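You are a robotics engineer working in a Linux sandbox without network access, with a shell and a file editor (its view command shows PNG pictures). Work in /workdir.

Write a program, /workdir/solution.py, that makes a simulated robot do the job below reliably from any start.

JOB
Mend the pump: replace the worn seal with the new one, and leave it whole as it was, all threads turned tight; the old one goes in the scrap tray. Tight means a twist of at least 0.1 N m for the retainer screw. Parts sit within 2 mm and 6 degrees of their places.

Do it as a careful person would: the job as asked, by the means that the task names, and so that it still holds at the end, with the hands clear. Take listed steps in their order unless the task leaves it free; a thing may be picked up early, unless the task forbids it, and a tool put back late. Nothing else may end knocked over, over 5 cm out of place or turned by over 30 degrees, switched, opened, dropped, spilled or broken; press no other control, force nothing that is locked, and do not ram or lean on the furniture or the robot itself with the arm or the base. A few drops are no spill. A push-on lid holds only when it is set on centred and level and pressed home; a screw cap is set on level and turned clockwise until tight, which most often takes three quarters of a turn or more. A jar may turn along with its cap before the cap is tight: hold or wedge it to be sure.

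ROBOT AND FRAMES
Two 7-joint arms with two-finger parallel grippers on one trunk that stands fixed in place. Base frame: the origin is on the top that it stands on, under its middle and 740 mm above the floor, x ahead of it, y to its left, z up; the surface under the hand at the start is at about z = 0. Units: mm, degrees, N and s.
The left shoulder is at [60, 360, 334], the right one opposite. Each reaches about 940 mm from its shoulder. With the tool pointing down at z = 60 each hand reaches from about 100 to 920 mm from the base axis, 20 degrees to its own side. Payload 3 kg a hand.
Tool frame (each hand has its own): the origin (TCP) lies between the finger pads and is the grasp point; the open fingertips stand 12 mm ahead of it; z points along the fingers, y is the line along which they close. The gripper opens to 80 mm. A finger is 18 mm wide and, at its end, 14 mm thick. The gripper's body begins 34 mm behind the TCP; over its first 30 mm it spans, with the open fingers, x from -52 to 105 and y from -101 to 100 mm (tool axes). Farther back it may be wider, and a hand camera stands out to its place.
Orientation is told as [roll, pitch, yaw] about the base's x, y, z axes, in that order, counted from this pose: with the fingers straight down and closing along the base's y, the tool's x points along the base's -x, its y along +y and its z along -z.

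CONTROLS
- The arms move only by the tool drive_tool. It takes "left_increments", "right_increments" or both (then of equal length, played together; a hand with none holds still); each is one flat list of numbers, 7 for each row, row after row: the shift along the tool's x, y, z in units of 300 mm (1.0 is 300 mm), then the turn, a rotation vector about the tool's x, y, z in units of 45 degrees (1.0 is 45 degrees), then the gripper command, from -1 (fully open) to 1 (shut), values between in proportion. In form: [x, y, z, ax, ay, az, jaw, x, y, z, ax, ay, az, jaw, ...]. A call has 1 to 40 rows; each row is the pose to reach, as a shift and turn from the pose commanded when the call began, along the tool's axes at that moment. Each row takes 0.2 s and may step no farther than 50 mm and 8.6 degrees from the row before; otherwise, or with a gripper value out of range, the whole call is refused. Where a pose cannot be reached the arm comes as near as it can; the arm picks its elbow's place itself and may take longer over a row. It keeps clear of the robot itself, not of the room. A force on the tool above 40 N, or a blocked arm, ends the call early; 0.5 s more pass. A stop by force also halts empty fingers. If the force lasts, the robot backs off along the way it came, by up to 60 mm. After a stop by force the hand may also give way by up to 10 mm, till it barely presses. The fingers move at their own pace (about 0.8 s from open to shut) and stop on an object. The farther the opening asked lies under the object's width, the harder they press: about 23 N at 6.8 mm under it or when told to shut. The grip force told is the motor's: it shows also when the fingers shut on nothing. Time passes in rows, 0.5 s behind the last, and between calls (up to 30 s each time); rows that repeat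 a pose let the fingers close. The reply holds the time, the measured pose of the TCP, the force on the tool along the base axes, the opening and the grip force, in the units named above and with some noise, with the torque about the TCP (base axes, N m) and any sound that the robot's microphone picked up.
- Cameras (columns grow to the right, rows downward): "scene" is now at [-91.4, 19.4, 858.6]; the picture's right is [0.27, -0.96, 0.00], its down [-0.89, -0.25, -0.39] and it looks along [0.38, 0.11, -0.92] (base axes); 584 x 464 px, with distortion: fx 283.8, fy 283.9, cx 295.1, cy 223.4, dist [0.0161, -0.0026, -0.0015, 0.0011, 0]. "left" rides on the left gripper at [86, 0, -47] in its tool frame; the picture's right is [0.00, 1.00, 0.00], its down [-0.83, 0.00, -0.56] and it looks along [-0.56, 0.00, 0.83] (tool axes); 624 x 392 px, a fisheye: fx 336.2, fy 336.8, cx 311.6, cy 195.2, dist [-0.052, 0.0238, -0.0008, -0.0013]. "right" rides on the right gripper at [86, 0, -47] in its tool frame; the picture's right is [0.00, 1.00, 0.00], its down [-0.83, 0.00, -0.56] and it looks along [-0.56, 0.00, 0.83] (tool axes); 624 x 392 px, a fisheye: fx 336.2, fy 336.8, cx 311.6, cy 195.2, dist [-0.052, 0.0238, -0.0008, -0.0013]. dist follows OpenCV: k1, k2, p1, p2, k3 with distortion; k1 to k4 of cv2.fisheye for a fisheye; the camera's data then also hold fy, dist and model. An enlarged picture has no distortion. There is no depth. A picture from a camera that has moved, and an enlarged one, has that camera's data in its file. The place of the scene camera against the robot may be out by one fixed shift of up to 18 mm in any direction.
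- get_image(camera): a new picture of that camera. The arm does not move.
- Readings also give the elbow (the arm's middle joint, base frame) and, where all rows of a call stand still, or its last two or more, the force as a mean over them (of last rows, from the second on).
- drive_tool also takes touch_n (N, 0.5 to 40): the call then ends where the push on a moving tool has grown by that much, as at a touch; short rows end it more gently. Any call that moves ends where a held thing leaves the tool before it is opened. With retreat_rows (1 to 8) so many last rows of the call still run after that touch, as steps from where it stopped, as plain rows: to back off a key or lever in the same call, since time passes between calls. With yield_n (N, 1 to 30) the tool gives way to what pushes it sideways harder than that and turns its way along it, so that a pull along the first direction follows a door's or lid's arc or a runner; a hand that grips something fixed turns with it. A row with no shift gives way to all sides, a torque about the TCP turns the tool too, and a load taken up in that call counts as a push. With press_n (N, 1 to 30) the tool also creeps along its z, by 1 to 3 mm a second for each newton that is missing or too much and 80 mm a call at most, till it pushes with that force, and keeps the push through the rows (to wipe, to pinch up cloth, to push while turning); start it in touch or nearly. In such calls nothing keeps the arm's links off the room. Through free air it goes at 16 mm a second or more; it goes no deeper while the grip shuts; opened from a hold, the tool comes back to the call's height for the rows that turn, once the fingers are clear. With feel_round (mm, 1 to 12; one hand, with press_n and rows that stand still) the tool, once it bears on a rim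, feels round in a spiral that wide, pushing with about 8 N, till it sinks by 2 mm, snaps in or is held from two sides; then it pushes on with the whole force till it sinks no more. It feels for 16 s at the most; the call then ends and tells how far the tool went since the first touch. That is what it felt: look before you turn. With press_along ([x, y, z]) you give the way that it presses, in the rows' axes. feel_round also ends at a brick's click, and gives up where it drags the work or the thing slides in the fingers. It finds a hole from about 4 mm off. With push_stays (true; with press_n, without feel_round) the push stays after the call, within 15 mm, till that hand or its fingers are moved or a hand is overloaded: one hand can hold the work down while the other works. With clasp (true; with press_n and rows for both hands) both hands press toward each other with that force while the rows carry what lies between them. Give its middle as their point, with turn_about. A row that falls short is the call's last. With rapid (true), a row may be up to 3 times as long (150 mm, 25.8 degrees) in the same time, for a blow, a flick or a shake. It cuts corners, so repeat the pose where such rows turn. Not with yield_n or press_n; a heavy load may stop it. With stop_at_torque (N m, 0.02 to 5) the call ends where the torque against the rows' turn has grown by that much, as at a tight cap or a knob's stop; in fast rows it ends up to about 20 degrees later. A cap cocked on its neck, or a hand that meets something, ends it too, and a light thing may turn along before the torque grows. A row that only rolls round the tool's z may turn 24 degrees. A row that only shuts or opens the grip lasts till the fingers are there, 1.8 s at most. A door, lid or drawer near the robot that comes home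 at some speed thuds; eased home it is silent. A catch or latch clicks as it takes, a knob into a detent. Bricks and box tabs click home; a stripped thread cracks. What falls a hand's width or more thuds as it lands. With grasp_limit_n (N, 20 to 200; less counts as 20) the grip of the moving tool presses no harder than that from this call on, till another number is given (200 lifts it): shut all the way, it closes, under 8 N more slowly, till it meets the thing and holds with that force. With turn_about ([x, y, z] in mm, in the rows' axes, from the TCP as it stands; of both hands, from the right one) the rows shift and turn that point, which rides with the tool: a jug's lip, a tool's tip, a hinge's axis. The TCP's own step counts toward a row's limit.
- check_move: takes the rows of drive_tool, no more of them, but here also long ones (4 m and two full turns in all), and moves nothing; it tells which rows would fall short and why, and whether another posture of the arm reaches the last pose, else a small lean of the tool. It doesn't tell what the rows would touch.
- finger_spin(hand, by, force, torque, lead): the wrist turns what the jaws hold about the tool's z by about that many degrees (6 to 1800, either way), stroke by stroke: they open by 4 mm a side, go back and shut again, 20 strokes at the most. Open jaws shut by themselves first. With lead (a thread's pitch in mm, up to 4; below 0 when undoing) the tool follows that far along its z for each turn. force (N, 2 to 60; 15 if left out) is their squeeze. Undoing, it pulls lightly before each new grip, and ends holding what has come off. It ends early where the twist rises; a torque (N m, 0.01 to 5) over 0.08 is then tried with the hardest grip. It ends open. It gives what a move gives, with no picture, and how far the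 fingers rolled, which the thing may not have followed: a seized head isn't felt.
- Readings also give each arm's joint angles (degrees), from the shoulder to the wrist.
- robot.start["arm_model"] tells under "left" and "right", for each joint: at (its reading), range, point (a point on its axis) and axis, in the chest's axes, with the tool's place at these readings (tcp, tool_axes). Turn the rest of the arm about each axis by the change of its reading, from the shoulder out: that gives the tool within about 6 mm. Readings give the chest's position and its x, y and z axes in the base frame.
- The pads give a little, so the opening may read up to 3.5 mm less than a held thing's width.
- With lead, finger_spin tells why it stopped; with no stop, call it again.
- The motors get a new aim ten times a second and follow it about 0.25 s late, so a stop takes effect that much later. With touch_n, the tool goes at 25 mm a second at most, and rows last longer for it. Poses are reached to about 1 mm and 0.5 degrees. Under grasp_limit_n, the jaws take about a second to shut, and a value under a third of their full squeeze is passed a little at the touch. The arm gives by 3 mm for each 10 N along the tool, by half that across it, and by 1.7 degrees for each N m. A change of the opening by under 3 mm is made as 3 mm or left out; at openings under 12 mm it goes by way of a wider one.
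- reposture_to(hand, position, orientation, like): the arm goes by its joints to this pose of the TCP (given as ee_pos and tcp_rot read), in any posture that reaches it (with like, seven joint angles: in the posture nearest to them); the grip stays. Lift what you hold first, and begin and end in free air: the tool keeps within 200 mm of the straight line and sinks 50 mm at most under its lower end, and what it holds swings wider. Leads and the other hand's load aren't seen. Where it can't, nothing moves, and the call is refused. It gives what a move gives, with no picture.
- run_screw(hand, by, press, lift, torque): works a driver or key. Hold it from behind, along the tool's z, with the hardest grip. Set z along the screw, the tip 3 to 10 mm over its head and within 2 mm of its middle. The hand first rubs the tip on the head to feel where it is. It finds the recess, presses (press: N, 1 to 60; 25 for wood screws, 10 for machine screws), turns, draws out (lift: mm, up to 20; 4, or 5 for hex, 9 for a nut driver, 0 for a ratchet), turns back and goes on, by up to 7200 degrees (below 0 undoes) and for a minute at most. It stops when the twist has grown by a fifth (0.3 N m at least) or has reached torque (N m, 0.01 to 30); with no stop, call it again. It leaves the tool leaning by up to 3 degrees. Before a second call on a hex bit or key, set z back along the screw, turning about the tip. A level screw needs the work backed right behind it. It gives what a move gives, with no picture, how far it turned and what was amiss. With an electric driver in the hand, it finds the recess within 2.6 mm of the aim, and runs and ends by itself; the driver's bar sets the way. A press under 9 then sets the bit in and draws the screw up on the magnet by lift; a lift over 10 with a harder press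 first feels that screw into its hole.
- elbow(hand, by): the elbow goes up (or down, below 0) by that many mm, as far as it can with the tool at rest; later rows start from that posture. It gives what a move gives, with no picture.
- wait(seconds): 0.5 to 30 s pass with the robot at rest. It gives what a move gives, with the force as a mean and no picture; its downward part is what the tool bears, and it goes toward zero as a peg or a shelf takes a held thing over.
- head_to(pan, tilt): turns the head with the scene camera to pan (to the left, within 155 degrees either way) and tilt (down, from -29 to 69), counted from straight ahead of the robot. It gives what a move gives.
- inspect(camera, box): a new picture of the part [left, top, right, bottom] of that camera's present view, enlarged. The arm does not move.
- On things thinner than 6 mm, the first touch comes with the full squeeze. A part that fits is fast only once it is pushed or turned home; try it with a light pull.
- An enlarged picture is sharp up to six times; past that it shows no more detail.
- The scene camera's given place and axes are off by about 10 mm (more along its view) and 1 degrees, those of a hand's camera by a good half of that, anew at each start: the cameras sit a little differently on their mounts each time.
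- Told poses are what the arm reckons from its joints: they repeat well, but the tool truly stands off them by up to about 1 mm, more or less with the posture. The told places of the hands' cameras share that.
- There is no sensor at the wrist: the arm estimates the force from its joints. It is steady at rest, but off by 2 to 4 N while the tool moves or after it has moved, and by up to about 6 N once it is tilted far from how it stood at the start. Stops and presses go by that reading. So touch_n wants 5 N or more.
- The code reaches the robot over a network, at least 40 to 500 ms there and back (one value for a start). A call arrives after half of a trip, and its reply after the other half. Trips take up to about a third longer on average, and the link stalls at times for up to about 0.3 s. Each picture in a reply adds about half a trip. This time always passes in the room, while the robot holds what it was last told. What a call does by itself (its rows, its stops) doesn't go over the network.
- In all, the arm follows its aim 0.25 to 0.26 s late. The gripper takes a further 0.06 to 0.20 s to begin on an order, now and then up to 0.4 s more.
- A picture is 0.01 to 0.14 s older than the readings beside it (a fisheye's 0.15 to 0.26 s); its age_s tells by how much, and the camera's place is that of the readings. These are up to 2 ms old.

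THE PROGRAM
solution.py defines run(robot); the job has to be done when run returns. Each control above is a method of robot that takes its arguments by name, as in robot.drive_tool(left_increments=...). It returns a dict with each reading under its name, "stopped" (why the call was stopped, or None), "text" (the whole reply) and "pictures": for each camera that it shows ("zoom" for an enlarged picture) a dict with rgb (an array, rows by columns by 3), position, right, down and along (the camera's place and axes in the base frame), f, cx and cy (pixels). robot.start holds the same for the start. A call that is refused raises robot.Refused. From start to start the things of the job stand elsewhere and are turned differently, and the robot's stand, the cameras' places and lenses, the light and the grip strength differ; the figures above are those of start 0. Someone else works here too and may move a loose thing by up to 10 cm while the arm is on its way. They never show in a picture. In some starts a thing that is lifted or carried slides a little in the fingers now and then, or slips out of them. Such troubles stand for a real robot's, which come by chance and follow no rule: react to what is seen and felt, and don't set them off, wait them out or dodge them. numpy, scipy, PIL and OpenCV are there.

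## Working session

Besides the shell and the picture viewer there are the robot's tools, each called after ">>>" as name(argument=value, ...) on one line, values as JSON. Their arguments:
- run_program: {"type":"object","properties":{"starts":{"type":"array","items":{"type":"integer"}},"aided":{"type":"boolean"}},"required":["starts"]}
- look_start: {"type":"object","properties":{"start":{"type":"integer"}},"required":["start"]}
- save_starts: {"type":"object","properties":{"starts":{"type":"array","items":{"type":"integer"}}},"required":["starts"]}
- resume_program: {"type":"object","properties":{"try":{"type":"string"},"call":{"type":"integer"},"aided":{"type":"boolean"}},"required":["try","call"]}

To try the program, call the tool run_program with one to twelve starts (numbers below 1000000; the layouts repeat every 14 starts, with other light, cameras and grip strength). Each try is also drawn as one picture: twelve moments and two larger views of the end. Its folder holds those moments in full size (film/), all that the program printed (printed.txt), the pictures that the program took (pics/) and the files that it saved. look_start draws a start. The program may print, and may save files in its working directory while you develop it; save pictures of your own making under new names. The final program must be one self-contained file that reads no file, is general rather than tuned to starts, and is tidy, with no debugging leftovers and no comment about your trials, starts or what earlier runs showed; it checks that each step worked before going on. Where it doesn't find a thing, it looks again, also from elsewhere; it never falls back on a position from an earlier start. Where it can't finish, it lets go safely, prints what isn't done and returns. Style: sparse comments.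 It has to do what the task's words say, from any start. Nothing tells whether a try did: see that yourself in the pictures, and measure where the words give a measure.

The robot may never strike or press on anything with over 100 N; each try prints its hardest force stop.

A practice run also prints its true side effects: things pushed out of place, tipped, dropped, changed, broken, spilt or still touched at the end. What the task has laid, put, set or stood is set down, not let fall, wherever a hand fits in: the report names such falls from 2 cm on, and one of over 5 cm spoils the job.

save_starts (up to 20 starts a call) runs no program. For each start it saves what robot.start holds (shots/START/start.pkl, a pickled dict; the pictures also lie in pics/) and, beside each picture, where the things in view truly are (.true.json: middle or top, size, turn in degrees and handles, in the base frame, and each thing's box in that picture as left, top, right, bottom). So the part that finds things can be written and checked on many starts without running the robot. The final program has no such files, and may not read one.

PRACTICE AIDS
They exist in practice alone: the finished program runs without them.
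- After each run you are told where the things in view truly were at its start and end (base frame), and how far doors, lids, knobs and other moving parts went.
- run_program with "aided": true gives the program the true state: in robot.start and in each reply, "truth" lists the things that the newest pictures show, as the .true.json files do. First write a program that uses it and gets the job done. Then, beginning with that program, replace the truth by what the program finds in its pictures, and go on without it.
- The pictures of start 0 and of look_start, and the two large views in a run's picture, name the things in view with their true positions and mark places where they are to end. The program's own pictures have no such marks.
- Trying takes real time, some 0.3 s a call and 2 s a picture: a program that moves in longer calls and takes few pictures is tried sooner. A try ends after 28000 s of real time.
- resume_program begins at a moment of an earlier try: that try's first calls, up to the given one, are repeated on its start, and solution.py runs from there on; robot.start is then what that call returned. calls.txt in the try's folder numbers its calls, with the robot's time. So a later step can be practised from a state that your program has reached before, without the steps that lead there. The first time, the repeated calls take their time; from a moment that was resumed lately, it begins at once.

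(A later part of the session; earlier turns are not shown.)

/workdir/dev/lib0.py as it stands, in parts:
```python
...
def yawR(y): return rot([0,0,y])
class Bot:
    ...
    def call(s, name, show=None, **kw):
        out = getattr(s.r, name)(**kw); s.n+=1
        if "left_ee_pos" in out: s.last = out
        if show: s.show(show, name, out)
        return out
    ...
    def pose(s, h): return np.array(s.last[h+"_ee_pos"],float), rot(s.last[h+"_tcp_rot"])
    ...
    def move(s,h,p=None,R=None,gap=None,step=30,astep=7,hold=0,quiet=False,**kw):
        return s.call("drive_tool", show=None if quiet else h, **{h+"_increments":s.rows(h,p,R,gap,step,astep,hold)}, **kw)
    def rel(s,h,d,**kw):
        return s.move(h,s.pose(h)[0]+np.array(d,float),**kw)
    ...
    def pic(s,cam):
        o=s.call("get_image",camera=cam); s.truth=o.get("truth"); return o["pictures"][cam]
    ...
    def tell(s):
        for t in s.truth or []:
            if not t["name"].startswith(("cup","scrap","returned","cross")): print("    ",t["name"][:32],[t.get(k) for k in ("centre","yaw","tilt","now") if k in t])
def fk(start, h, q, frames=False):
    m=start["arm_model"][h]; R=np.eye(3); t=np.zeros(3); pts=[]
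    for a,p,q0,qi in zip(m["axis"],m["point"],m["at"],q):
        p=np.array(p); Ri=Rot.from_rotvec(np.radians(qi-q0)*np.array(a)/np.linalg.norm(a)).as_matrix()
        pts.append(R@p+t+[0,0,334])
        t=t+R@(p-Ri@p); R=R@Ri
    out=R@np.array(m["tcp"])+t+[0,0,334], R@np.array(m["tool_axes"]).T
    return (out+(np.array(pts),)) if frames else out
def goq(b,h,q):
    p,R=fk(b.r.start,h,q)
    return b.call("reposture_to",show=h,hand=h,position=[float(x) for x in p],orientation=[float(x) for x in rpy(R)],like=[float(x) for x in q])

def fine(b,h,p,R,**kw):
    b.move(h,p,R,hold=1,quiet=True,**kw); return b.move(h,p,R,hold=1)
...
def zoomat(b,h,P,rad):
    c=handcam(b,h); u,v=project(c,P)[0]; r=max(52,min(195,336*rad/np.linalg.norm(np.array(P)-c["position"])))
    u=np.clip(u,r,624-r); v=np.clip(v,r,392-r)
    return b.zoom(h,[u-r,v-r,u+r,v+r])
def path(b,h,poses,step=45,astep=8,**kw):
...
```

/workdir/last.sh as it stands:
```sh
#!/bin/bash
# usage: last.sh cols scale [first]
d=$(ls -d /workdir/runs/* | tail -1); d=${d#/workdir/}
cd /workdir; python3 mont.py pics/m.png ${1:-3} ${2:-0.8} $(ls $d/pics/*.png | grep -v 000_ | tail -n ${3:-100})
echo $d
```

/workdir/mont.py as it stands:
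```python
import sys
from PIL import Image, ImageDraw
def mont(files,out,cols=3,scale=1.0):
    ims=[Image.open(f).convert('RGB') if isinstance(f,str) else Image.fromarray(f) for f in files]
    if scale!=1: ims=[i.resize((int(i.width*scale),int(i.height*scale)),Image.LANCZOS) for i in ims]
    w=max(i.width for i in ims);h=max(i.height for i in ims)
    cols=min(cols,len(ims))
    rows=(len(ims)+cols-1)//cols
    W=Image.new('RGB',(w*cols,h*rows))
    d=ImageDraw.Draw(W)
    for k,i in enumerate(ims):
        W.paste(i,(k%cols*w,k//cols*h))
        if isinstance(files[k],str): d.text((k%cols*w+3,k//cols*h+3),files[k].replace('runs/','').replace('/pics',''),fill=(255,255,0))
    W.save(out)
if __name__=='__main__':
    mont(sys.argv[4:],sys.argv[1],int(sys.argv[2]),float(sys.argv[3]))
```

>>> resume_program(try="006_start5", call=36, aided=true)

```text
start 5: the program ran to its end; ended at 181 s after 23 calls; force stops 2, the hardest at 47 N; side effects: rs block power is still touched; picture: runs/007_start5/film.png
truly, at the start (base frame, mm): new seal middle [250.0, -260.0, 20.0], turned -90.0 degrees; finned cylinder middle [190.0, -40.0, 134.0], turned -90.0 degrees; scrap tray top [250.0, 600.0, 4.0], turned -180.0 degrees; cup seal leaflet middle [574.0, 384.0, 133.0], turned -91.0 degrees; electric cross screwdriver middle [211.0, 390.0, 159.0], turned -90.0 degrees; way bar (green end pushed in: it drives in; red: o middle [216.0, 390.0, 108.0], slid to -5.0 (shut -5.0, open 5.0); electric cross screwdriver shaft middle [210.0, 390.0, 55.0], turned to -0.0 degrees (shut 0.0, open 360.0)
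truly, at the end (base frame, mm): new seal middle [250.0, -260.0, 20.0], turned -90.0 degrees; seal retainer middle [190.0, -40.0, 139.0], turned -90.0 degrees; finned cylinder middle [381.0, -230.0, 24.0], turned -90.0 degrees; retainer screw middle [190.0, -40.0, 143.0], turned -4.0 degrees; worn seal middle [190.0, -40.0, 134.0], turned -90.0 degrees; scrap tray top [250.0, 600.0, 4.0], turned -180.0 degrees; electric cross screwdriver middle [191.0, -40.0, 307.0], turned -91.0 degrees; way bar (green end pushed in: it drives in; red: o middle [196.0, -40.0, 257.0], slid to -5.0 (shut -5.0, open 5.0); electric cross screwdriver shaft middle [191.0, -40.0, 203.0], turned to 12418.3 degrees (shut 0.0, open 360.0); returned twin pump middle [181.0, 20.0, 120.0], turned -90.0 degrees; cross screwdriver middle [74.0, -158.0, 15.0], turned -90.0 degrees
truly, parts that move: way bar (green end pushed in: it drives in; red: o slides from -5 (shut) to 5 (open) mm: -5 at the start, -5 to -5 on the way, -5 at the end; electric cross screwdriver shaft turns from 0 (shut) to 360 (open) degrees: -0 at the start, -0 to 12418.3 on the way, 12418.3 at the end
3, -1.8, -2.2] T [-0.03, 0.05, -0.12] gap 41.5 43.4 q [49, 67, 78, 49, -66, 96, -83] None []
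     new seal [[250.0, -260.0, 20.0], -90.0, 0]
     seal retainer [[190.0, -40.0, 139.0], -90.0, 0]
     finned cylinder [[381.0, -230.0, 24.0], -90.0, 0]
     retainer screw [[190.0, -40.0, 137.0], -90.0, 0]
     worn seal [[190.0, -40.0, 134.0], -90.0, 0]
     electric cross screwdriver [[211.0, 390.0, 239.0], -90.0, 0]
     way bar (green end pushed in: it [[216.0, 390.0, 189.0], -5.0]
     electric cross screwdriver shaft [[210.0, 390.0, 135.0], 0.0]
     tool block [[210.0, 390.0, 35.0], -90.0, 0]
16 drive_tool right t 91.0 [190.2, -40.1, 448.2] [0.0, 0.1, -179.8] F [0.4, -0.3, -2.6] T [-0.04, 0.07, -0.06] gap 41.5 43.8 q [-30, 74, 136, 133, -45, 109, -63] None []
20 drive_tool right t 94.4 [190.6, -38.9, 371.6] [0.0, -0.3, 179.4] F [-0.2, -1.3, 2.6] T [0.02, 0.02, 0.0] gap 41.5 44.1 q [-33, 79, 128, 143, -51, 102, -62] stopped in row 2 (right hand): the force on the tool passed its limit at 47 N (the readings are from after the stop); the commanded pose is now the measured one ['stops so far: 2, the hardest at 47 N', 'stopped in row 2 (right hand): the force on the tool passed its limit at 47 N (the readings are from after the stop); the commanded pose is now the measured one']
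     new seal [[250.0, -260.0, 20.0], -90.0, 0]
     seal retainer [[190.0, -40.0, 139.0], -90.0, 0]
     finned cylinder [[381.0, -230.0, 24.0], -90.0, 0]
     retainer screw [[190.0, -40.0, 137.0], 24.0, 0]
     worn seal [[190.0, -40.0, 134.0], -90.0, 0]
     electric cross screwdriver [[191.0, -39.0, 301.0], -90.0, 0]
     way bar (green end pushed in: it [[196.0, -40.0, 251.0], -5.0]
     electric cross screwdriver shaft [[190.0, -40.0, 197.0], 133.1]
22 run_screw right t 180.9 [190.7, -40.5, 377.6] [-0.3, -0.4, 179.4] F [-0.4, -0.7, -3.1] T [-0.1, -0.07, 0.01] gap 41.5 44.3 q [-34, 77, 129, 142, -50, 101, -62] it comes no further out ['stops so far: 2, the hardest at 47 N', 'turned: 0.0', 'stopped: it comes no further out']
     new seal [[250.0, -260.0, 20.0], -90.0, 0]
     seal retainer [[190.0, -40.0, 139.0], -90.0, 0]
     finned cylinder [[381.0, -230.0, 24.0], -90.0, 0]
     retainer screw [[190.0, -40.0, 143.0], -4.0, 0]
     worn seal [[190.0, -40.0, 134.0], -90.0, 0]
     electric cross screwdriver [[191.0, -40.0, 307.0], -91.0, 0]
     way bar (green end pushed in: it [[196.0, -40.0, 257.0], -5.0]
     electric cross screwdriver shaft [[191.0, -40.0, 203.0], 12418.3]
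```

```bash
cd /workdir; d=$(./last.sh 4 0.7); cut -c1-500 $d/printed.txt
```

```text
1 drive_tool left t 65.1 [-211.5, 737.9, 382.2] [0.0, 0.2, -128.9] F [0.4, 0.1, -0.6] T [0.18, 0.32, 0.18] gap 79.7 0.2 q [-31, -71, -62, 123, -58, 100, -209] None []
2 drive_tool left t 66.7 [-333.4, 678.8, 367.6] [0.0, 0.5, -119.9] F [2.4, -0.7, 0.0] T [-0.05, 0.36, 0.15] gap 79.7 0.1 q [-24, -99, -53, 115, -81, 126, -209] None ['left hand out of reach, approached as far as the arm can: row 4 (row 4: joint 2, 7 at its end (1 is at the shoulder); short by 23.0 mm and 0.0 degrees)']
3 drive_tool right t 71.8 [300.6, 58.6, 354.5] [0.0, 0.0, 165.2] F [1.4, -0.3, 0.2] T [-0.08, 0.2, -0.03] gap 79.9 0.0 q [53, -12, 6, 129, 2, 63, -106] None []
4 drive_tool right t 74.5 [212.2, 390.3, 290.7] [0.1, 0.0, 179.8] F [1.4, -0.8, 0.0] T [-0.05, 0.14, 0.03] gap 79.9 0.1 q [72, 47, 12, 55, -9, 79, -98] None []
8 drive_tool right t 77.5 [211.2, 390.1, 249.6] [0.0, 0.0, -179.8] F [0.9, -1.2, -1.0] T [0.1, 0.11, -0.1] gap 79.9 0.1 q [71, 47, 12, 61, -9, 73, -98] None []
11 drive_tool right t 81.7 [210.3, 390.2, 230.7] [0.0, 0.0, -179.8] F [0.6, -0.9, 1.3] T [-0.09, 0.06, -0.1] gap 79.9 0.0 q [44, 73, 78, 58, -69, 90, -79] None ['right hand out of reach, approached as far as the arm can: row 1 (row 1: the arm would meet the other arm; short by 15.0 mm and 0.0 degrees)']
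13 drive_tool right t 83.9 [210.3, 390.3, 230.6] [0.0, 0.0, -179.8] F [0.6, -0.9, 1.4] T [-0.11, 0.05, -0.09] gap 41.5 44.2 q [44, 73, 78, 58, -69, 90, -79] None []
14 drive_tool right t 87.4 [210.3, 389.9, 310.8] [0.0, 0.0, -179.8] F [0.3, -1.8, -2.2] T [-0.03, 0.05, -0.12] gap 41.5 43.4 q [49, 67, 78, 49, -66, 96, -83] None []
     new seal [[250.0, -260.0, 20.0], -90.0, 0]
     seal retainer [[190.0, -40.0, 139.0], -90.0, 0]
     finned cylinder [[381.0, -230.0, 24.0], -90.0, 0]
     retainer screw [[190.0, -40.0, 137.0], -90.0, 0]
     worn seal [[190.0, -40.0, 134.0], -90.0, 0]
     electric cross screwdriver [[211.0, 390.0, 239.0], -90.0, 0]
     way bar (green end pushed in: it [[216.0, 390.0, 189.0], -5.0]
     electric cross screwdriver shaft [[210.0, 390.0, 135.0], 0.0]
     tool block [[210.0, 390.0, 35.0], -90.0, 0]
16 drive_tool right t 91.0 [190.2, -40.1, 448.2] [0.0, 0.1, -179.8] F [0.4, -0.3, -2.6] T [-0.04, 0.07, -0.06] gap 41.5 43.8 q [-30, 74, 136, 133, -45, 109, -63] None []
20 drive_tool right t 94.4 [190.6, -38.9, 371.6] [0.0, -0.3, 179.4] F [-0.2, -1.3, 2.6] T [0.02, 0.02, 0.0] gap 41.5 44.1 q [-33, 79, 128, 143, -51, 102, -62] stopped in row 2 (right hand): the force on the tool passed its limit at 47 N (the readings are from after the stop); the commanded pose is now the measured one ['stops so far: 2, the hardest at 47 N', 'stopped in row 2 (right hand): the force on the tool passed its limit at 47 N (the readings are from after the stop); the commanded pose i
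     new seal [[250.0, -260.0, 20.0], -90.0, 0]
     seal retainer [[190.0, -40.0, 139.0], -90.0, 0]
     finned cylinder [[381.0, -230.0, 24.0], -90.0, 0]
     retainer screw [[190.0, -40.0, 137.0], 24.0, 0]
     worn seal [[190.0, -40.0, 134.0], -90.0, 0]
     electric cross screwdriver [[191.0, -39.0, 301.0], -90.0, 0]
     way bar (green end pushed in: it [[196.0, -40.0, 251.0], -5.0]
     electric cross screwdriver shaft [[190.0, -40.0, 197.0], 133.1]
22 run_screw right t 180.9 [190.7, -40.5, 377.6] [-0.3, -0.4, 179.4] F [-0.4, -0.7, -3.1] T [-0.1, -0.07, 0.01] gap 41.5 44.3 q [-34, 77, 129, 142, -50, 101, -62] it comes no further out ['stops so far: 2, the hardest at 47 N', 'turned: 0.0', 'stopped: it comes no further out']
     new seal [[250.0, -260.0, 20.0], -90.0, 0]
     seal retainer [[190.0, -40.0, 139.0], -90.0, 0]
     finned cylinder [[381.0, -230.0, 24.0], -90.0, 0]
     retainer screw [[190.0, -40.0, 143.0], -4.0, 0]
     worn seal [[190.0, -40.0, 134.0], -90.0, 0]
     electric cross screwdriver [[191.0, -40.0, 307.0], -91.0, 0]
     way bar (green end pushed in: it [[196.0, -40.0, 257.0], -5.0]
     electric cross screwdriver shaft [[191.0, -40.0, 203.0], 12418.3]
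```

View /workdir/pics/m.png

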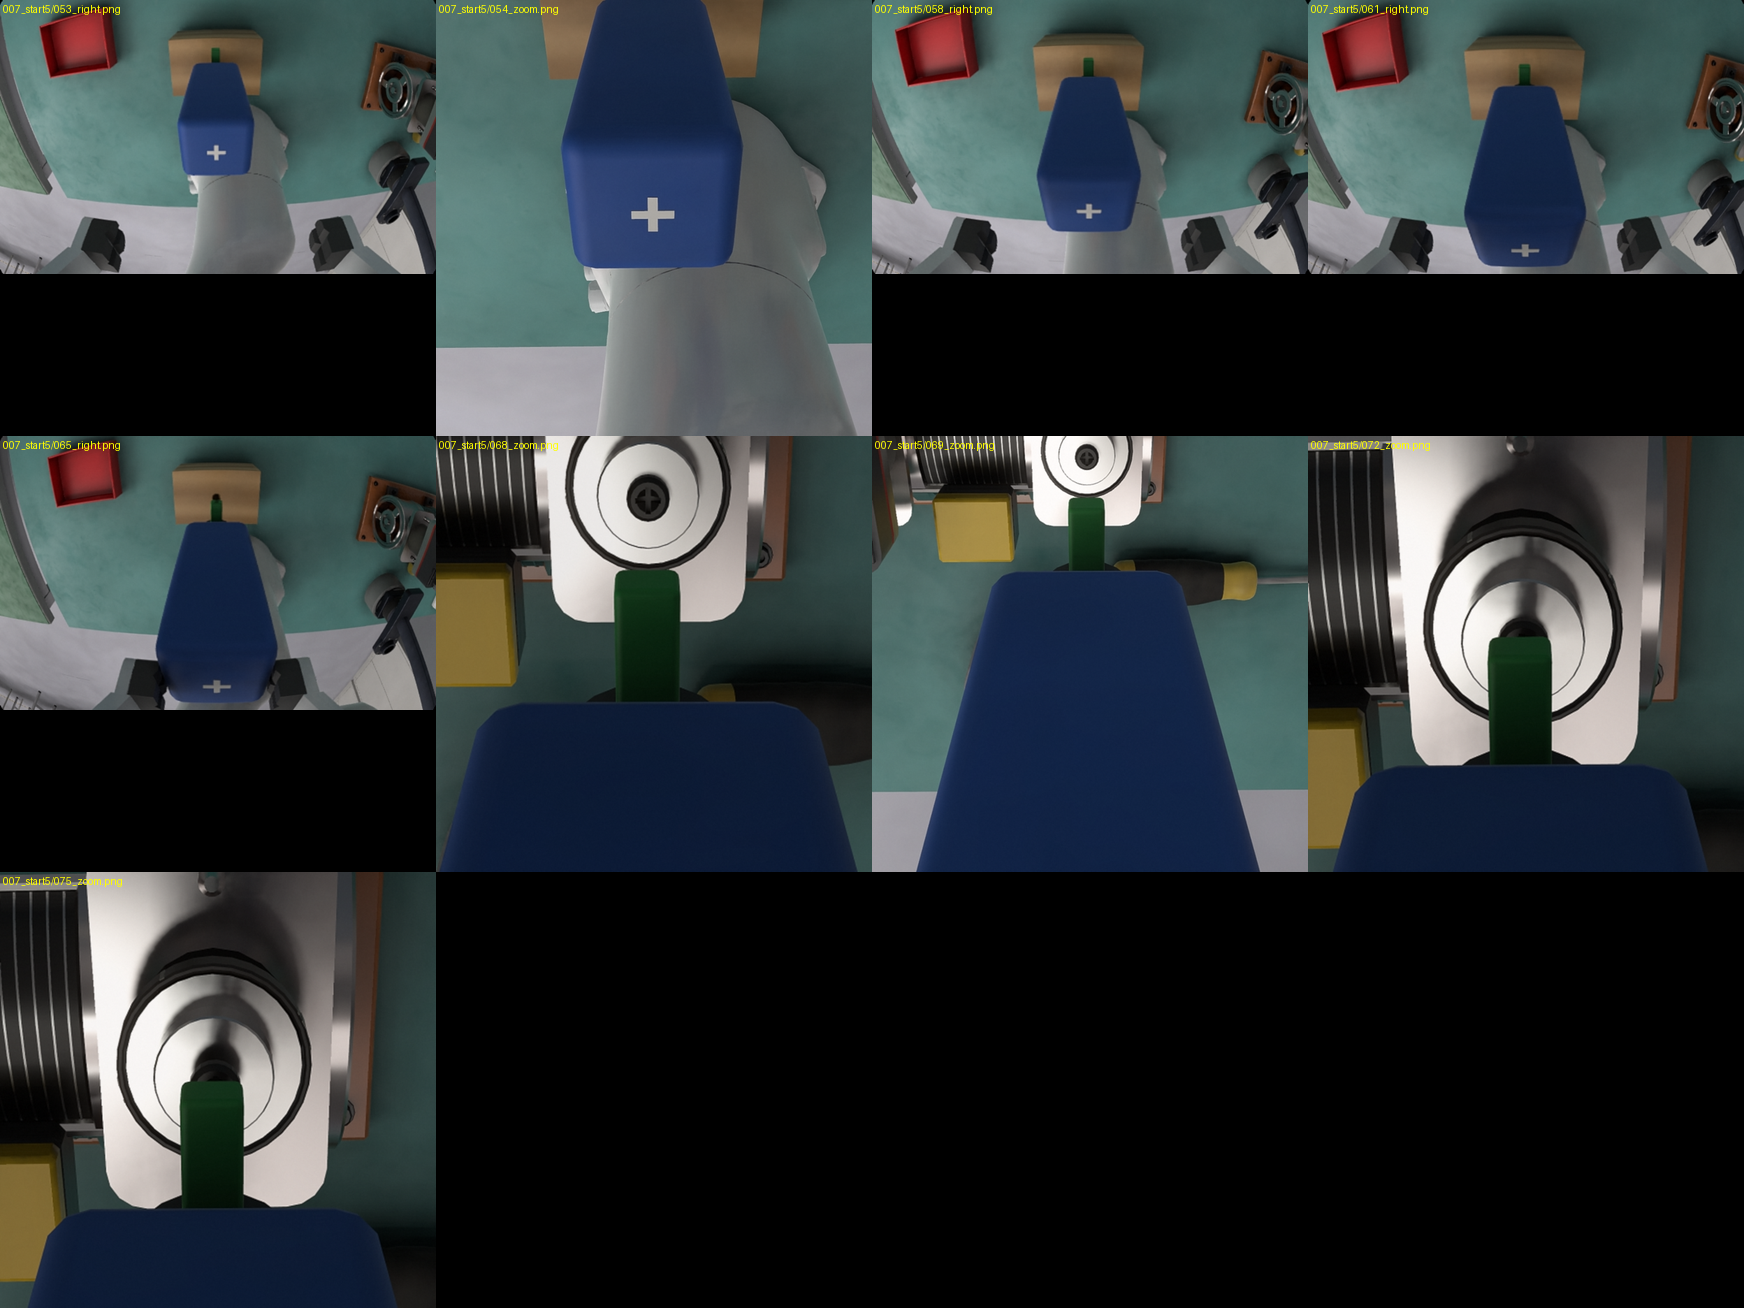

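```bash
cd /workdir && cat > dev/e5.py <<'EOF'
import re
def run(robot):
    b=Bot(robot)
    T={t["name"]:t for t in robot.start["truth"]}
    d=T["electric cross screwdriver"]; D=np.array(d["centre"]); R=yawR(270+d["yaw"])
    goq(b,"left",[15,-60,0,100,0,140,-45])
    b.pic("scene")
    path(b,"right",[([280,60,350],R),([D[0]+20,D[1]-80,310],R)])
    for q1 in (-5,5,15,25,35,15):
        goq(b,"left",[q1,-60,0,100,0,140,-45])
        p0,R0=b.pose("right"); rows=[]
        for z in (300,280,260,240,220,200,195): rows+=list(R0.T@([D[0],D[1],z]-p0)/300)+[0,0,0,-1]
        print(q1,b.call("check_move",right_increments=[float(x) for x in rows])["text"][:150])
    b.move("right",[D[0],D[1],290],R)
    zoomat(b,"right",[D[0],D[1],226],50)
    b.move("right",[D[0],D[1],200],R)
    b.pic("right")
    b.move("right",[D[0],D[1],290],R)
EOF
cat dev/lib0.py dev/e5.py > solution.py
```

```text
(no output)
```

>>> run_program(starts=[2,12,3,8], aided=true)

```text
start 2: the program crashed; ended at 0 s after 1 calls; force stops 0; side effects: none; picture: runs/008_start2/film.png
truly, at the start (base frame, mm): new seal middle [250.0, -310.0, 20.0], turned -90.0 degrees; finned cylinder middle [190.0, -90.0, 134.0], turned -90.0 degrees; scrap tray top [250.0, 550.0, 4.0], turned -180.0 degrees; cup seal leaflet middle [473.0, 410.0, 133.0], turned -89.0 degrees; electric cross screwdriver middle [211.0, 340.0, 159.0], turned -90.0 degrees; tool block middle [210.0, 340.0, 35.0], turned -90.0 degrees
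truly, at the end (base frame, mm): new seal middle [250.0, -310.0, 20.0], turned -90.0 degrees; finned cylinder middle [190.0, -90.0, 134.0], turned -90.0 degrees; scrap tray top [250.0, 550.0, 4.0], turned -180.0 degrees; cup seal leaflet middle [473.0, 410.0, 133.0], turned -89.0 degrees; electric cross screwdriver middle [211.0, 340.0, 159.0], turned -90.0 degrees; tool block middle [210.0, 340.0, 35.0], turned -90.0 degrees
Traceback (most recent call last):
  File "solution.py", line 94, in run
    goq(b,"left",[15,-60,0,100,0,140,-45])
    ~~~^^^^^^^^^^^^^^^^^^^^^^^^^^^^^^^^^^^
  File "solution.py", line 55, in goq
    return b.call("reposture_to",show=h,hand=h,position=[float(x) for x in p],orientation=[float(x) for x in rpy(R)],like=[float(x) for x in q])
           ~~~~~~^^^^^^^^^^^^^^^^^^^^^^^^^^^^^^^^^^^^^^^^^^^^^^^^^^^^^^^^^^^^^^^^^^^^^^^^^^^^^^^^^^^^^^^^^^^^^^^^^^^^^^^^^^^^^^^^^^^^^^^^^^^^^^^
  File "solution.py", line 13, in call
    out = getattr(s.r, name)(**kw); s.n+=1
Refused: it found no way there; nothing moved

start 12: the program crashed; ended at 0 s after 1 calls; force stops 0; side effects: none; picture: runs/008_start12/film.png
truly, at the start (base frame, mm): new seal middle [200.0, -310.0, 20.0], turned -90.0 degrees; finned cylinder middle [140.0, -90.0, 134.0], turned -90.0 degrees; scrap tray top [200.0, 550.0, 4.0], turned -180.0 degrees; cup seal leaflet middle [404.0, 323.0, 133.0], turned -104.0 degrees; electric cross screwdriver middle [199.0, 333.0, 159.0], turned -101.0 degrees; way bar (green end pushed in: it drives in; red: o middle [205.0, 332.0, 109.0], slid to -5.0 (shut -5.0, open 5.0)
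truly, at the end (base frame, mm): new seal middle [200.0, -310.0, 20.0], turned -90.0 degrees; finned cylinder middle [140.0, -90.0, 134.0], turned -90.0 degrees; scrap tray top [200.0, 550.0, 4.0], turned -180.0 degrees; cup seal leaflet middle [404.0, 323.0, 133.0], turned -104.0 degrees; electric cross screwdriver middle [199.0, 333.0, 159.0], turned -101.0 degrees; way bar (green end pushed in: it drives in; red: o middle [205.0, 332.0, 109.0], slid to -5.0 (shut -5.0, open 5.0)
truly, parts that move: way bar (green end pushed in: it drives in; red: o slides from -5 (shut) to 5 (open) mm: -5 at the start, -5 to -5 on the way, -5 at the end
Traceback (most recent call last):
  File "solution.py", line 94, in run
    goq(b,"left",[15,-60,0,100,0,140,-45])
    ~~~^^^^^^^^^^^^^^^^^^^^^^^^^^^^^^^^^^^
  File "solution.py", line 55, in goq
    return b.call("reposture_to",show=h,hand=h,position=[float(x) for x in p],orientation=[float(x) for x in rpy(R)],like=[float(x) for x in q])
           ~~~~~~^^^^^^^^^^^^^^^^^^^^^^^^^^^^^^^^^^^^^^^^^^^^^^^^^^^^^^^^^^^^^^^^^^^^^^^^^^^^^^^^^^^^^^^^^^^^^^^^^^^^^^^^^^^^^^^^^^^^^^^^^^^^^^^
  File "solution.py", line 13, in call
    out = getattr(s.r, name)(**kw); s.n+=1
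Refused: it found no way there; nothing moved

start 3: the program crashed; ended at 0 s after 1 calls; force stops 0; side effects: none; picture: runs/008_start3/film.png
truly, at the start (base frame, mm): new seal middle [250.0, -260.0, 20.0], turned -90.0 degrees; finned cylinder middle [190.0, -40.0, 134.0], turned -90.0 degrees; scrap tray top [250.0, 600.0, 4.0], turned -180.0 degrees; cup seal leaflet middle [492.0, 430.0, 133.0], turned -96.0 degrees; electric cross screwdriver middle [211.0, 390.0, 159.0], turned -90.0 degrees; way bar (green end pushed in: it drives in; red: o middle [216.0, 390.0, 108.0], slid to -5.0 (shut -5.0, open 5.0)
truly, at the end (base frame, mm): new seal middle [250.0, -260.0, 20.0], turned -90.0 degrees; finned cylinder middle [190.0, -40.0, 134.0], turned -90.0 degrees; scrap tray top [250.0, 600.0, 4.0], turned -180.0 degrees; cup seal leaflet middle [492.0, 430.0, 133.0], turned -96.0 degrees; electric cross screwdriver middle [211.0, 390.0, 159.0], turned -90.0 degrees; way bar (green end pushed in: it drives in; red: o middle [216.0, 390.0, 108.0], slid to -5.0 (shut -5.0, open 5.0)
truly, parts that move: way bar (green end pushed in: it drives in; red: o slides from -5 (shut) to 5 (open) mm: -5 at the start, -5 to -5 on the way, -5 at the end
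Traceback (most recent call last):
  File "solution.py", line 94, in run
    goq(b,"left",[15,-60,0,100,0,140,-45])
    ~~~^^^^^^^^^^^^^^^^^^^^^^^^^^^^^^^^^^^
  File "solution.py", line 55, in goq
    return b.call("reposture_to",show=h,hand=h,position=[float(x) for x in p],orientation=[float(x) for x in rpy(R)],like=[float(x) for x in q])
           ~~~~~~^^^^^^^^^^^^^^^^^^^^^^^^^^^^^^^^^^^^^^^^^^^^^^^^^^^^^^^^^^^^^^^^^^^^^^^^^^^^^^^^^^^^^^^^^^^^^^^^^^^^^^^^^^^^^^^^^^^^^^^^^^^^^^^
  File "solution.py", line 13, in call
    out = getattr(s.r, name)(**kw); s.n+=1
Refused: it found no way there; nothing moved

start 8: the program crashed; ended at 0 s after 1 calls; force stops 0; side effects: none; picture: runs/008_start8/film.png
truly, at the start (base frame, mm): new seal middle [250.0, -260.0, 20.0], turned -90.0 degrees; finned cylinder middle [190.0, -40.0, 134.0], turned -90.0 degrees; scrap tray top [250.0, 600.0, 4.0], turned -180.0 degrees; cup seal leaflet middle [443.0, 465.0, 133.0], turned -97.0 degrees; electric cross screwdriver middle [211.0, 390.0, 159.0], turned -90.0 degrees; way bar (green end pushed in: it drives in; red: o middle [216.0, 390.0, 108.0], slid to -5.0 (shut -5.0, open 5.0); electric cross screwdriver shaft middle [210.0, 390.0, 55.0], turned to -0.0 degrees (shut 0.0, open 360.0)
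truly, at the end (base frame, mm): new seal middle [250.0, -260.0, 20.0], turned -90.0 degrees; finned cylinder middle [190.0, -40.0, 134.0], turned -90.0 degrees; scrap tray top [250.0, 600.0, 4.0], turned -180.0 degrees; cup seal leaflet middle [443.0, 465.0, 133.0], turned -97.0 degrees; electric cross screwdriver middle [211.0, 390.0, 159.0], turned -90.0 degrees; way bar (green end pushed in: it drives in; red: o middle [216.0, 390.0, 108.0], slid to -5.0 (shut -5.0, open 5.0); electric cross screwdriver shaft middle [210.0, 390.0, 55.0], turned to -0.0 degrees (shut 0.0, open 360.0)
truly, parts that move: way bar (green end pushed in: it drives in; red: o slides from -5 (shut) to 5 (open) mm: -5 at the start, -5 to -5 on the way, -5 at the end; electric cross screwdriver shaft turns from 0 (shut) to 360 (open) degrees: -0 at the start, -0 to -0 on the way, -0 at the end
Traceback (most recent call last):
  File "solution.py", line 94, in run
    goq(b,"left",[15,-60,0,100,0,140,-45])
    ~~~^^^^^^^^^^^^^^^^^^^^^^^^^^^^^^^^^^^
  File "solution.py", line 55, in goq
    return b.call("reposture_to",show=h,hand=h,position=[float(x) for x in p],orientation=[float(x) for x in rpy(R)],like=[float(x) for x in q])
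           ~~~~~~^^^^^^^^^^^^^^^^^^^^^^^^^^^^^^^^^^^^^^^^^^^^^^^^^^^^^^^^^^^^^^^^^^^^^^^^^^^^^^^^^^^^^^^^^^^^^^^^^^^^^^^^^^^^^^^^^^^^^^^^^^^^^^^
  File "solution.py", line 13, in call
    out = getattr(s.r, name)(**kw); s.n+=1
Refused: it found no way there; nothing moved
```

```bash
cd /workdir; ls -ld --time-style=full-iso runs/*/printed.txt | tail -4; for d in $(ls -d runs/* | tail -4 | head -3); do cut -c1-260 $d/printed.txt | sed 's/F \[.*q \[/q [/'; done
```

```text
-rw-r--r-- 1 agent agent  1025 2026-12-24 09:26:00.871872668 +0000 runs/008_start12/printed.txt
-rw-r--r-- 1 agent agent  1025 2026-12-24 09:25:55.735872451 +0000 runs/008_start2/printed.txt
-rw-r--r-- 1 agent agent  1025 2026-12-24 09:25:54.575872403 +0000 runs/008_start3/printed.txt
-rw-r--r-- 1 agent agent  1025 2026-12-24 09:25:54.583872403 +0000 runs/008_start8/printed.txt
Traceback (most recent call last):
  File "solution.py", line 94, in run
    goq(b,"left",[15,-60,0,100,0,140,-45])
    ~~~^^^^^^^^^^^^^^^^^^^^^^^^^^^^^^^^^^^
  File "solution.py", line 55, in goq
    return b.call("reposture_to",show=h,hand=h,position=[float(x) for x in p],orientation=[float(x) for x in rpy(R)],like=[float(x) for x in q])
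           ~~~~~~^^^^^^^^^^^^^^^^^^^^^^^^^^^^^^^^^^^^^^^^^^^^^^^^^^^^^^^^^^^^^^^^^^^^^^^^^^^^^^^^^^^^^^^^^^^^^^^^^^^^^^^^^^^^^^^^^^^^^^^^^^^^^^^
  File "solution.py", line 13, in call
    out = getattr(s.r, name)(**kw); s.n+=1
Refused: it found no way there; nothing moved
Traceback (most recent call last):
  File "solution.py", line 94, in run
    goq(b,"left",[15,-60,0,100,0,140,-45])
    ~~~^^^^^^^^^^^^^^^^^^^^^^^^^^^^^^^^^^^
  File "solution.py", line 55, in goq
    return b.call("reposture_to",show=h,hand=h,position=[float(x) for x in p],orientation=[float(x) for x in rpy(R)],like=[float(x) for x in q])
           ~~~~~~^^^^^^^^^^^^^^^^^^^^^^^^^^^^^^^^^^^^^^^^^^^^^^^^^^^^^^^^^^^^^^^^^^^^^^^^^^^^^^^^^^^^^^^^^^^^^^^^^^^^^^^^^^^^^^^^^^^^^^^^^^^^^^^
  File "solution.py", line 13, in call
    out = getattr(s.r, name)(**kw); s.n+=1
Refused: it found no way there; nothing moved
Traceback (most recent call last):
  File "solution.py", line 94, in run
    goq(b,"left",[15,-60,0,100,0,140,-45])
    ~~~^^^^^^^^^^^^^^^^^^^^^^^^^^^^^^^^^^^
  File "solution.py", line 55, in goq
    return b.call("reposture_to",show=h,hand=h,position=[float(x) for x in p],orientation=[float(x) for x in rpy(R)],like=[float(x) for x in q])
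           ~~~~~~^^^^^^^^^^^^^^^^^^^^^^^^^^^^^^^^^^^^^^^^^^^^^^^^^^^^^^^^^^^^^^^^^^^^^^^^^^^^^^^^^^^^^^^^^^^^^^^^^^^^^^^^^^^^^^^^^^^^^^^^^^^^^^^
  File "solution.py", line 13, in call
    out = getattr(s.r, name)(**kw); s.n+=1
Refused: it found no way there; nothing moved
```

```bash
cd /workdir && cat >> dev/lib0.py <<'EOF'
def jpath(b,h,q,n=12):
    q0=np.array(b.last[h+"_joint angles"]); q=np.array(q,float)
    return path(b,h,[fk(b.r.start,h,q0+(q-q0)*k/n) for k in range(1,n+1)])
def run(robot):
    import traceback
    try: main(robot)
    except Exception: print(traceback.format_exc()[-600:])
EOF
cat > dev/e5.py <<'EOF'
def main(robot):
    b=Bot(robot)
    R=yawR(180)
    jpath(b,"left",[15,-20,0,120,0,80,-45],4)
    jpath(b,"left",[15,-50,0,115,0,160,-45])
    b.pic("scene")
    path(b,"right",[([280,60,350],R),([240,270,310],R)])
    for q1,q2 in ((15,-50),(0,-50),(-10,-50),(25,-50),(15,-60),(5,-60),(15,-40)):
        jpath(b,"left",[q1,q2,0,65-q2,0,160,-45],4)
        for D,y in (((211,390),0),((211,340),0),((199,333),11)):
            p0,R0=b.pose("right"); rows=[]
            for z in (300,280,260,240,220,200,195): rows+=list(R0.T@([D[0],D[1],z]-p0)/300)+[0,0,y/45,-1]
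            print("  ",D,b.call("check_move",right_increments=[float(x) for x in rows])["text"][:130])
    for q in ([15,-40,0,105,0,160,-45],[15,-50,0,115,0,160,-45],[15,-20,0,115,0,100,-45]):
        try: goq(b,"left",q)
        except robot.Refused as e: print(q,e)
EOF
cat dev/lib0.py dev/e5.py > solution.py
```

```text
(no output)
```

>>> run_program(starts=[2], aided=true)

```text
start 2: the program ran to its end; ended at 32 s after 36 calls; force stops 0; side effects: none; picture: runs/009_start2/film.png
truly, at the start (base frame, mm): new seal middle [250.0, -310.0, 20.0], turned -90.0 degrees; finned cylinder middle [190.0, -90.0, 134.0], turned -90.0 degrees; scrap tray top [250.0, 550.0, 4.0], turned -180.0 degrees; cup seal leaflet middle [473.0, 410.0, 133.0], turned -89.0 degrees; electric cross screwdriver middle [211.0, 340.0, 159.0], turned -90.0 degrees; tool block middle [210.0, 340.0, 35.0], turned -90.0 degrees
truly, at the end (base frame, mm): new seal middle [250.0, -310.0, 20.0], turned -90.0 degrees; finned cylinder middle [190.0, -90.0, 134.0], turned -90.0 degrees; scrap tray top [250.0, 550.0, 4.0], turned -180.0 degrees; electric cross screwdriver middle [211.0, 340.0, 159.0], turned -90.0 degrees; way bar (green end pushed in: it drives in; red: o middle [216.0, 340.0, 108.0], slid to -5.0 (shut -5.0, open 5.0); tool block middle [210.0, 340.0, 35.0], turned -90.0 degrees; cup seal leaflet middle [473.0, 410.0, 133.0], turned -89.0 degrees; returned twin pump middle [181.0, -30.0, 120.0], turned -90.0 degrees; scrap tray middle [250.0, 550.0, 15.0], turned -90.0 degrees
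truly, parts that move: way bar (green end pushed in: it drives in; red: o slides from -5 (shut) to 5 (open) mm: -5 at the start, -5 to -5 on the way, -5 at the end
 -1, 115, 1, 160, -42] None []
   (211, 390) every row is in reach
   (211, 340) every row is in reach
   (199, 333) every row is in reach
10 drive_tool left t 16.0 [99.5, 360.0, 629.3] [-35.3, 29.7, -54.7] F [-2.0, -1.4, -0.5] T [0.18, -0.13, -0.08] gap 80.0 0.1 q [7, -50, -4, 115, 4, 160, -36] None []
   (211, 390) every row is in reach
   (211, 340) every row is in reach
   (199, 333) every row is in reach
14 drive_tool left t 18.0 [100.0, 366.7, 627.9] [-35.2, 30.2, -44.9] F [-2.3, -0.5, -0.7] T [0.13, -0.13, 0.04] gap 80.0 0.0 q [0, -50, -5, 115, 6, 160, -32] None []
   (211, 390) right hand would fall short: row 6, 7 (row 6: the arm would meet the other arm; short by 10.0 mm and 0.0 degrees; no clear posture
   (211, 340) every row is in reach
   (199, 333) every row is in reach
18 drive_tool left t 20.6 [96.0, 343.1, 629.6] [-35.1, 30.0, -79.5] F [-0.7, 1.4, 0.7] T [-0.2, -0.12, 0.04] gap 80.0 0.1 q [25, -50, 0, 115, 0, 160, -45] None []
   (211, 390) right hand would fall short: row 2, 3, 4, 5, 6, 7 (row 2: the arm would meet the other arm; short by 9.0 mm and 0.0 degrees; no cl
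   (211, 340) every row is in reach
   (199, 333) every row is in reach
22 drive_tool left t 22.6 [56.4, 361.4, 591.5] [-35.4, 30.2, -69.8] F [-0.8, -0.1, 1.0] T [0.01, -0.25, 0.12] gap 80.0 0.1 q [18, -60, -1, 125, 2, 160, -41] None []
   (211, 390) every row is in reach
   (211, 340) every row is in reach
   (199, 333) every row is in reach
26 drive_tool left t 24.6 [56.4, 360.6, 591.8] [-35.5, 29.9, -59.9] F [-1.8, 0.8, -0.8] T [-0.11, -0.16, 0.16] gap 80.0 0.0 q [10, -60, -3, 125, 4, 160, -37] None []
   (211, 390) every row is in reach
   (211, 340) every row is in reach
   (199, 333) every row is in reach
30 drive_tool left t 26.6 [146.2, 336.1, 657.7] [-35.2, 30.0, -69.6] F [-2.3, 0.7, -0.8] T [-0.14, -0.12, -0.08] gap 80.0 0.0 q [18, -40, -2, 105, 2, 160, -41] None []
   (211, 390) every row is in reach
   (211, 340) every row is in reach
   (199, 333) every row is in reach
34 reposture_to left t 28.0 [145.9, 337.1, 657.8] [-35.3, 30.0, -69.6] F [-2.4, 0.2, 0.4] T [-0.08, -0.2, -0.1] gap 80.0 0.0 q [15, -40, 0, 105, 0, 160, -45] None []
35 reposture_to left t 29.1 [99.1, 350.0, 629.0] [-35.4, 30.1, -69.6] F [-0.5, -0.4, 0.8] T [-0.08, -0.19, -0.04] gap 80.0 0.1 q [15, -50, 0, 115, 0, 160, -45] None []
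36 reposture_to left t 31.6 [437.5, 259.4, 484.8] [-11.0, 10.7, -61.0] F [-2.7, 0.3, 0.7] T [-0.23, -0.24, 0.04] gap 80.0 0.0 q [14, -20, 0, 115, 0, 100, -45] None []
```

```bash
cd /workdir; for d in $(ls -d runs/* | tail -1); do cut -c1-260 $d/printed.txt | sed 's/F \[.*q \[/q [/' | head -18; done
```

```text
1 drive_tool left t 2.2 [493.9, 243.2, 466.3] [-0.3, -0.1, -60.1] q [19, -20, -3, 120, -1, 80, -44] None []
2 drive_tool left t 5.3 [98.9, 348.8, 628.3] [-35.0, 30.0, -69.5] q [17, -50, -1, 115, 2, 160, -42] None []
4 drive_tool right t 10.4 [304.3, 21.4, 351.4] [0.2, 0.3, 164.4] q [42, -18, 14, 134, 4, 63, -111] None []
5 drive_tool right t 12.6 [239.9, 270.1, 311.3] [-0.2, -0.2, -180.0] q [54, 21, 23, 95, -9, 66, -101] None []
6 drive_tool left t 14.1 [98.5, 349.5, 628.4] [-35.2, 30.1, -69.6] q [17, -50, -1, 115, 1, 160, -42] None []
   (211, 390) every row is in reach
   (211, 340) every row is in reach
   (199, 333) every row is in reach
10 drive_tool left t 16.0 [99.5, 360.0, 629.3] [-35.3, 29.7, -54.7] q [7, -50, -4, 115, 4, 160, -36] None []
   (211, 390) every row is in reach
   (211, 340) every row is in reach
   (199, 333) every row is in reach
14 drive_tool left t 18.0 [100.0, 366.7, 627.9] [-35.2, 30.2, -44.9] q [0, -50, -5, 115, 6, 160, -32] None []
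   (211, 390) right hand would fall short: row 6, 7 (row 6: the arm would meet the other arm; short by 10.0 mm and 0.0 degrees; no clear posture
   (211, 340) every row is in reach
   (199, 333) every row is in reach
18 drive_tool left t 20.6 [96.0, 343.1, 629.6] [-35.1, 30.0, -79.5] q [25, -50, 0, 115, 0, 160, -45] None []
   (211, 390) right hand would fall short: row 2, 3, 4, 5, 6, 7 (row 2: the arm would meet the other arm; short by 9.0 mm and 0.0 degrees; no cl
```

```bash
cd /workdir && cat > dev/e6.py <<'EOF'
def main(robot):
    b=Bot(robot)
    R=yawR(180)
    b.rel("left",[0,0,100])
    jpath(b,"left",[30,-20,0,120,0,80,-100],4)
    jpath(b,"left",[13,-50,0,115,0,160,-45]); goq(b,"left",[13,-50,0,115,0,160,-45])
    path(b,"right",[([400,-150,380],yawR(90)),([280,60,350],R),([240,270,310],R),([211,390,280],R)])
    fine(b,"right",[211,390,198],R,step=15)
    b.move("right",gap=0,grasp_limit_n=200)
    b.pic("right")
    b.rel("right",[0,0,80],step=8)
    path(b,"right",[([230,300,300],R),([220,220,450],R),([190,-40,440],R),([190,-40,360],R)])
    p,R1=b.pose("right")
    fine(b,"right",[190.5,-40,348],R)
    zoomat(b,"right",[190,-40,150],30); b.tell()
    b.rel("right",[0,0,-12],step=1,touch_n=6)
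    for k in range(6):
        z=b.pose("right")[0][2]
        b.move("right",hold=19,press_n=14)
        if k and b.pose("right")[0][2]-z<0.4: break
    zoomat(b,"right",[190,-40,150],30); b.tell()
    b.rel("right",[0,0,35],step=2)
    zoomat(b,"right",[190,-40,165],30); b.tell()
    path(b,"right",[([480,-400,380],yawR(90))],step=30)
    p,R1=b.pose("right"); zoomat(b,"right",p+R1@[0,0,195],30)
    L=yawR(120)
    jpath(b,"left",[30,-20,0,120,0,80,-100],6)
    jpath(b,"left",[70,-18,0,146,0,52,-170],4)
    b.move("left",[190,-40,200],L,gap=40)
    zoomat(b,"left",[190,-40,140],30)
    fine(b,"left",[190,-40,151],L,step=8)
    b.move("left",gap=0,grasp_limit_n=20)
    b.rel("left",[0,0,25],step=3); zoomat(b,"left",[190,-40,150],35); b.tell()
    b.move("left",[340,-70,180],L); b.move("left",[340,-70,30],L)
    b.rel("left",[0,0,-15],step=1.5,touch_n=5)
    b.move("left",gap=60)
    b.rel("left",[0,0,60]); zoomat(b,"left",[340,-70,10],35)
    path(b,"left",[([340,-70,200],L),([190,-40,200],L)])
    zoomat(b,"left",[190,-40,135],30)
    fine(b,"left",[190,-40,143],L,step=8)
    b.move("left",gap=44); b.move("left",gap=41); zoomat(b,"left",[190,-40,135],35)
    b.rel("left",[0,0,4],step=1,hold=2)
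    b.rel("left",[0,0,50],step=4); zoomat(b,"left",[190,-40,150],60); b.tell()
EOF
cat dev/lib0.py dev/e6.py > solution.py
```

```text
(no output)
```

>>> resume_program(try="006_start5", call=36, aided=true)

```text
start 5: the program ran to its end; ended at 151 s after 48 calls; force stops 0; side effects: rs block power is still touched; picture: runs/010_start5/film.png
truly, at the start (base frame, mm): new seal middle [250.0, -260.0, 20.0], turned -90.0 degrees; finned cylinder middle [190.0, -40.0, 134.0], turned -90.0 degrees; scrap tray top [250.0, 600.0, 4.0], turned -180.0 degrees; cup seal leaflet middle [574.0, 384.0, 133.0], turned -91.0 degrees; electric cross screwdriver middle [211.0, 390.0, 159.0], turned -90.0 degrees; way bar (green end pushed in: it drives in; red: o middle [216.0, 390.0, 108.0], slid to -5.0 (shut -5.0, open 5.0); electric cross screwdriver shaft middle [210.0, 390.0, 55.0], turned to -0.0 degrees (shut 0.0, open 360.0)
truly, at the end (base frame, mm): new seal middle [250.0, -260.0, 20.0], turned -90.0 degrees; seal retainer middle [342.0, -70.0, 9.0], turned -90.0 degrees; finned cylinder middle [381.0, -230.0, 24.0], turned -90.0 degrees; retainer screw middle [341.0, -70.0, 13.0], turned 73.0 degrees; worn seal middle [342.0, -69.0, 4.0], turned -90.0 degrees; scrap tray top [250.0, 600.0, 4.0], turned -180.0 degrees; electric cross screwdriver middle [480.0, -399.0, 342.0], turned -180.0 degrees; way bar (green end pushed in: it drives in; red: o middle [480.0, -404.0, 291.0], slid to -5.0 (shut -5.0, open 5.0); returned twin pump middle [181.0, 20.0, 120.0], turned -90.0 degrees; electric cross screwdriver shaft middle [480.0, -399.0, 238.0], turned to 6283.1 degrees (shut 0.0, open 360.0); cross screwdriver middle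 [74.0, -158.0, 15.0], turned -90.0 degrees
truly, parts that move: way bar (green end pushed in: it drives in; red: o slides from -5 (shut) to 5 (open) mm: -5 at the start, -5 to -5 on the way, -5 at the end; electric cross screwdriver shaft turns from 0 (shut) to 360 (open) degrees: -0 at the start, -0 to 6283.1 on the way, 6283.1 at the end
.2, 119.7] F [0.8, 0.1, -0.9] T [-0.01, 0.28, 0.11] gap 25.4 16.6 q [57, 7, 0, 134, 0, 39, -184] None []
34 drive_tool left t 130.7 [340.7, -70.0, 30.0] [-0.2, 0.2, 120.2] F [1.1, 0.1, 0.2] T [0.0, 0.22, -0.03] gap 25.4 17.4 q [57, 28, 0, 133, 0, 19, -183] None []
35 drive_tool left t 133.2 [341.1, -70.6, 20.8] [-0.2, 0.2, 120.2] F [-0.3, -0.1, 0.6] T [-0.07, 0.13, 0.21] gap 25.4 17.7 q [57, 30, 0, 132, 0, 18, -183] stopped in row 9 (left hand): the force on the tool changed by as much as was asked; the commanded pose now lies on the row's line, as far along as the tool got ["stopped in row 9 (left hand): the force on the tool changed by as much as was asked; the commanded pose now lies on the row's line, as far along as the tool got"]
36 drive_tool left t 134.6 [341.1, -70.7, 20.7] [-0.2, 0.2, 120.2] F [0.2, -0.5, -0.2] T [-0.08, 0.12, 0.22] gap 60.5 0.1 q [57, 30, 0, 132, 0, 18, -183] None []
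37 drive_tool left t 135.7 [340.4, -69.8, 80.6] [-0.2, 0.2, 120.2] F [1.1, 0.9, 0.1] T [-0.16, 0.07, 0.14] gap 60.5 0.1 q [56, 20, 1, 135, -1, 25, -182] None []
39 drive_tool left t 138.1 [190.2, -40.2, 200.5] [-0.1, 0.3, 120.0] F [0.4, -0.6, 0.0] T [0.09, 0.16, -0.09] gap 60.5 0.0 q [61, -9, 12, 151, 3, 38, -170] None []
42 drive_tool left t 142.1 [190.0, -40.1, 142.9] [0.0, -0.1, 119.9] F [0.0, -1.0, 0.3] T [0.1, 0.08, 0.01] gap 60.5 0.0 q [60, 0, 12, 152, 0, 28, -168] None []
43 drive_tool left t 143.8 [190.0, -40.0, 142.8] [0.0, -0.1, 119.9] F [0.1, -1.0, 0.5] T [0.11, 0.1, 0.02] gap 44.4 0.0 q [60, 0, 12, 152, 0, 28, -168] None []
44 drive_tool left t 145.2 [190.0, -40.0, 142.7] [0.0, -0.1, 119.9] F [0.0, -1.1, 0.4] T [0.11, 0.1, 0.0] gap 41.3 0.1 q [60, 0, 12, 152, 0, 28, -168] None []
46 drive_tool left t 147.4 [190.1, -40.1, 147.3] [0.0, -0.1, 119.9] F [0.9, -0.4, -0.4] T [-0.09, 0.2, 0.01] gap 41.3 0.2 q [60, -1, 12, 152, 0, 29, -168] None []
47 drive_tool left t 150.7 [189.7, -40.0, 197.1] [0.0, -0.1, 119.9] F [-0.1, -2.4, -1.0] T [0.17, 0.24, -0.01] gap 41.3 0.0 q [60, -9, 12, 151, 3, 38, -170] None []
     new seal [[250.0, -260.0, 20.0], -90.0, 0]
     seal retainer [[342.0, -70.0, 9.0], -90.0, 0]
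     finned cylinder [[381.0, -230.0, 24.0], -90.0, 0]
     retainer screw [[341.0, -70.0, 13.0], 73.0, 0]
     worn seal [[342.0, -69.0, 4.0], -90.0, 0]
     electric cross screwdriver [[480.0, -399.0, 342.0], -180.0, 0]
     way bar (green end pushed in: it [[480.0, -404.0, 291.0], -5.0]
     electric cross screwdriver shaft [[480.0, -399.0, 238.0], 6283.1]
```

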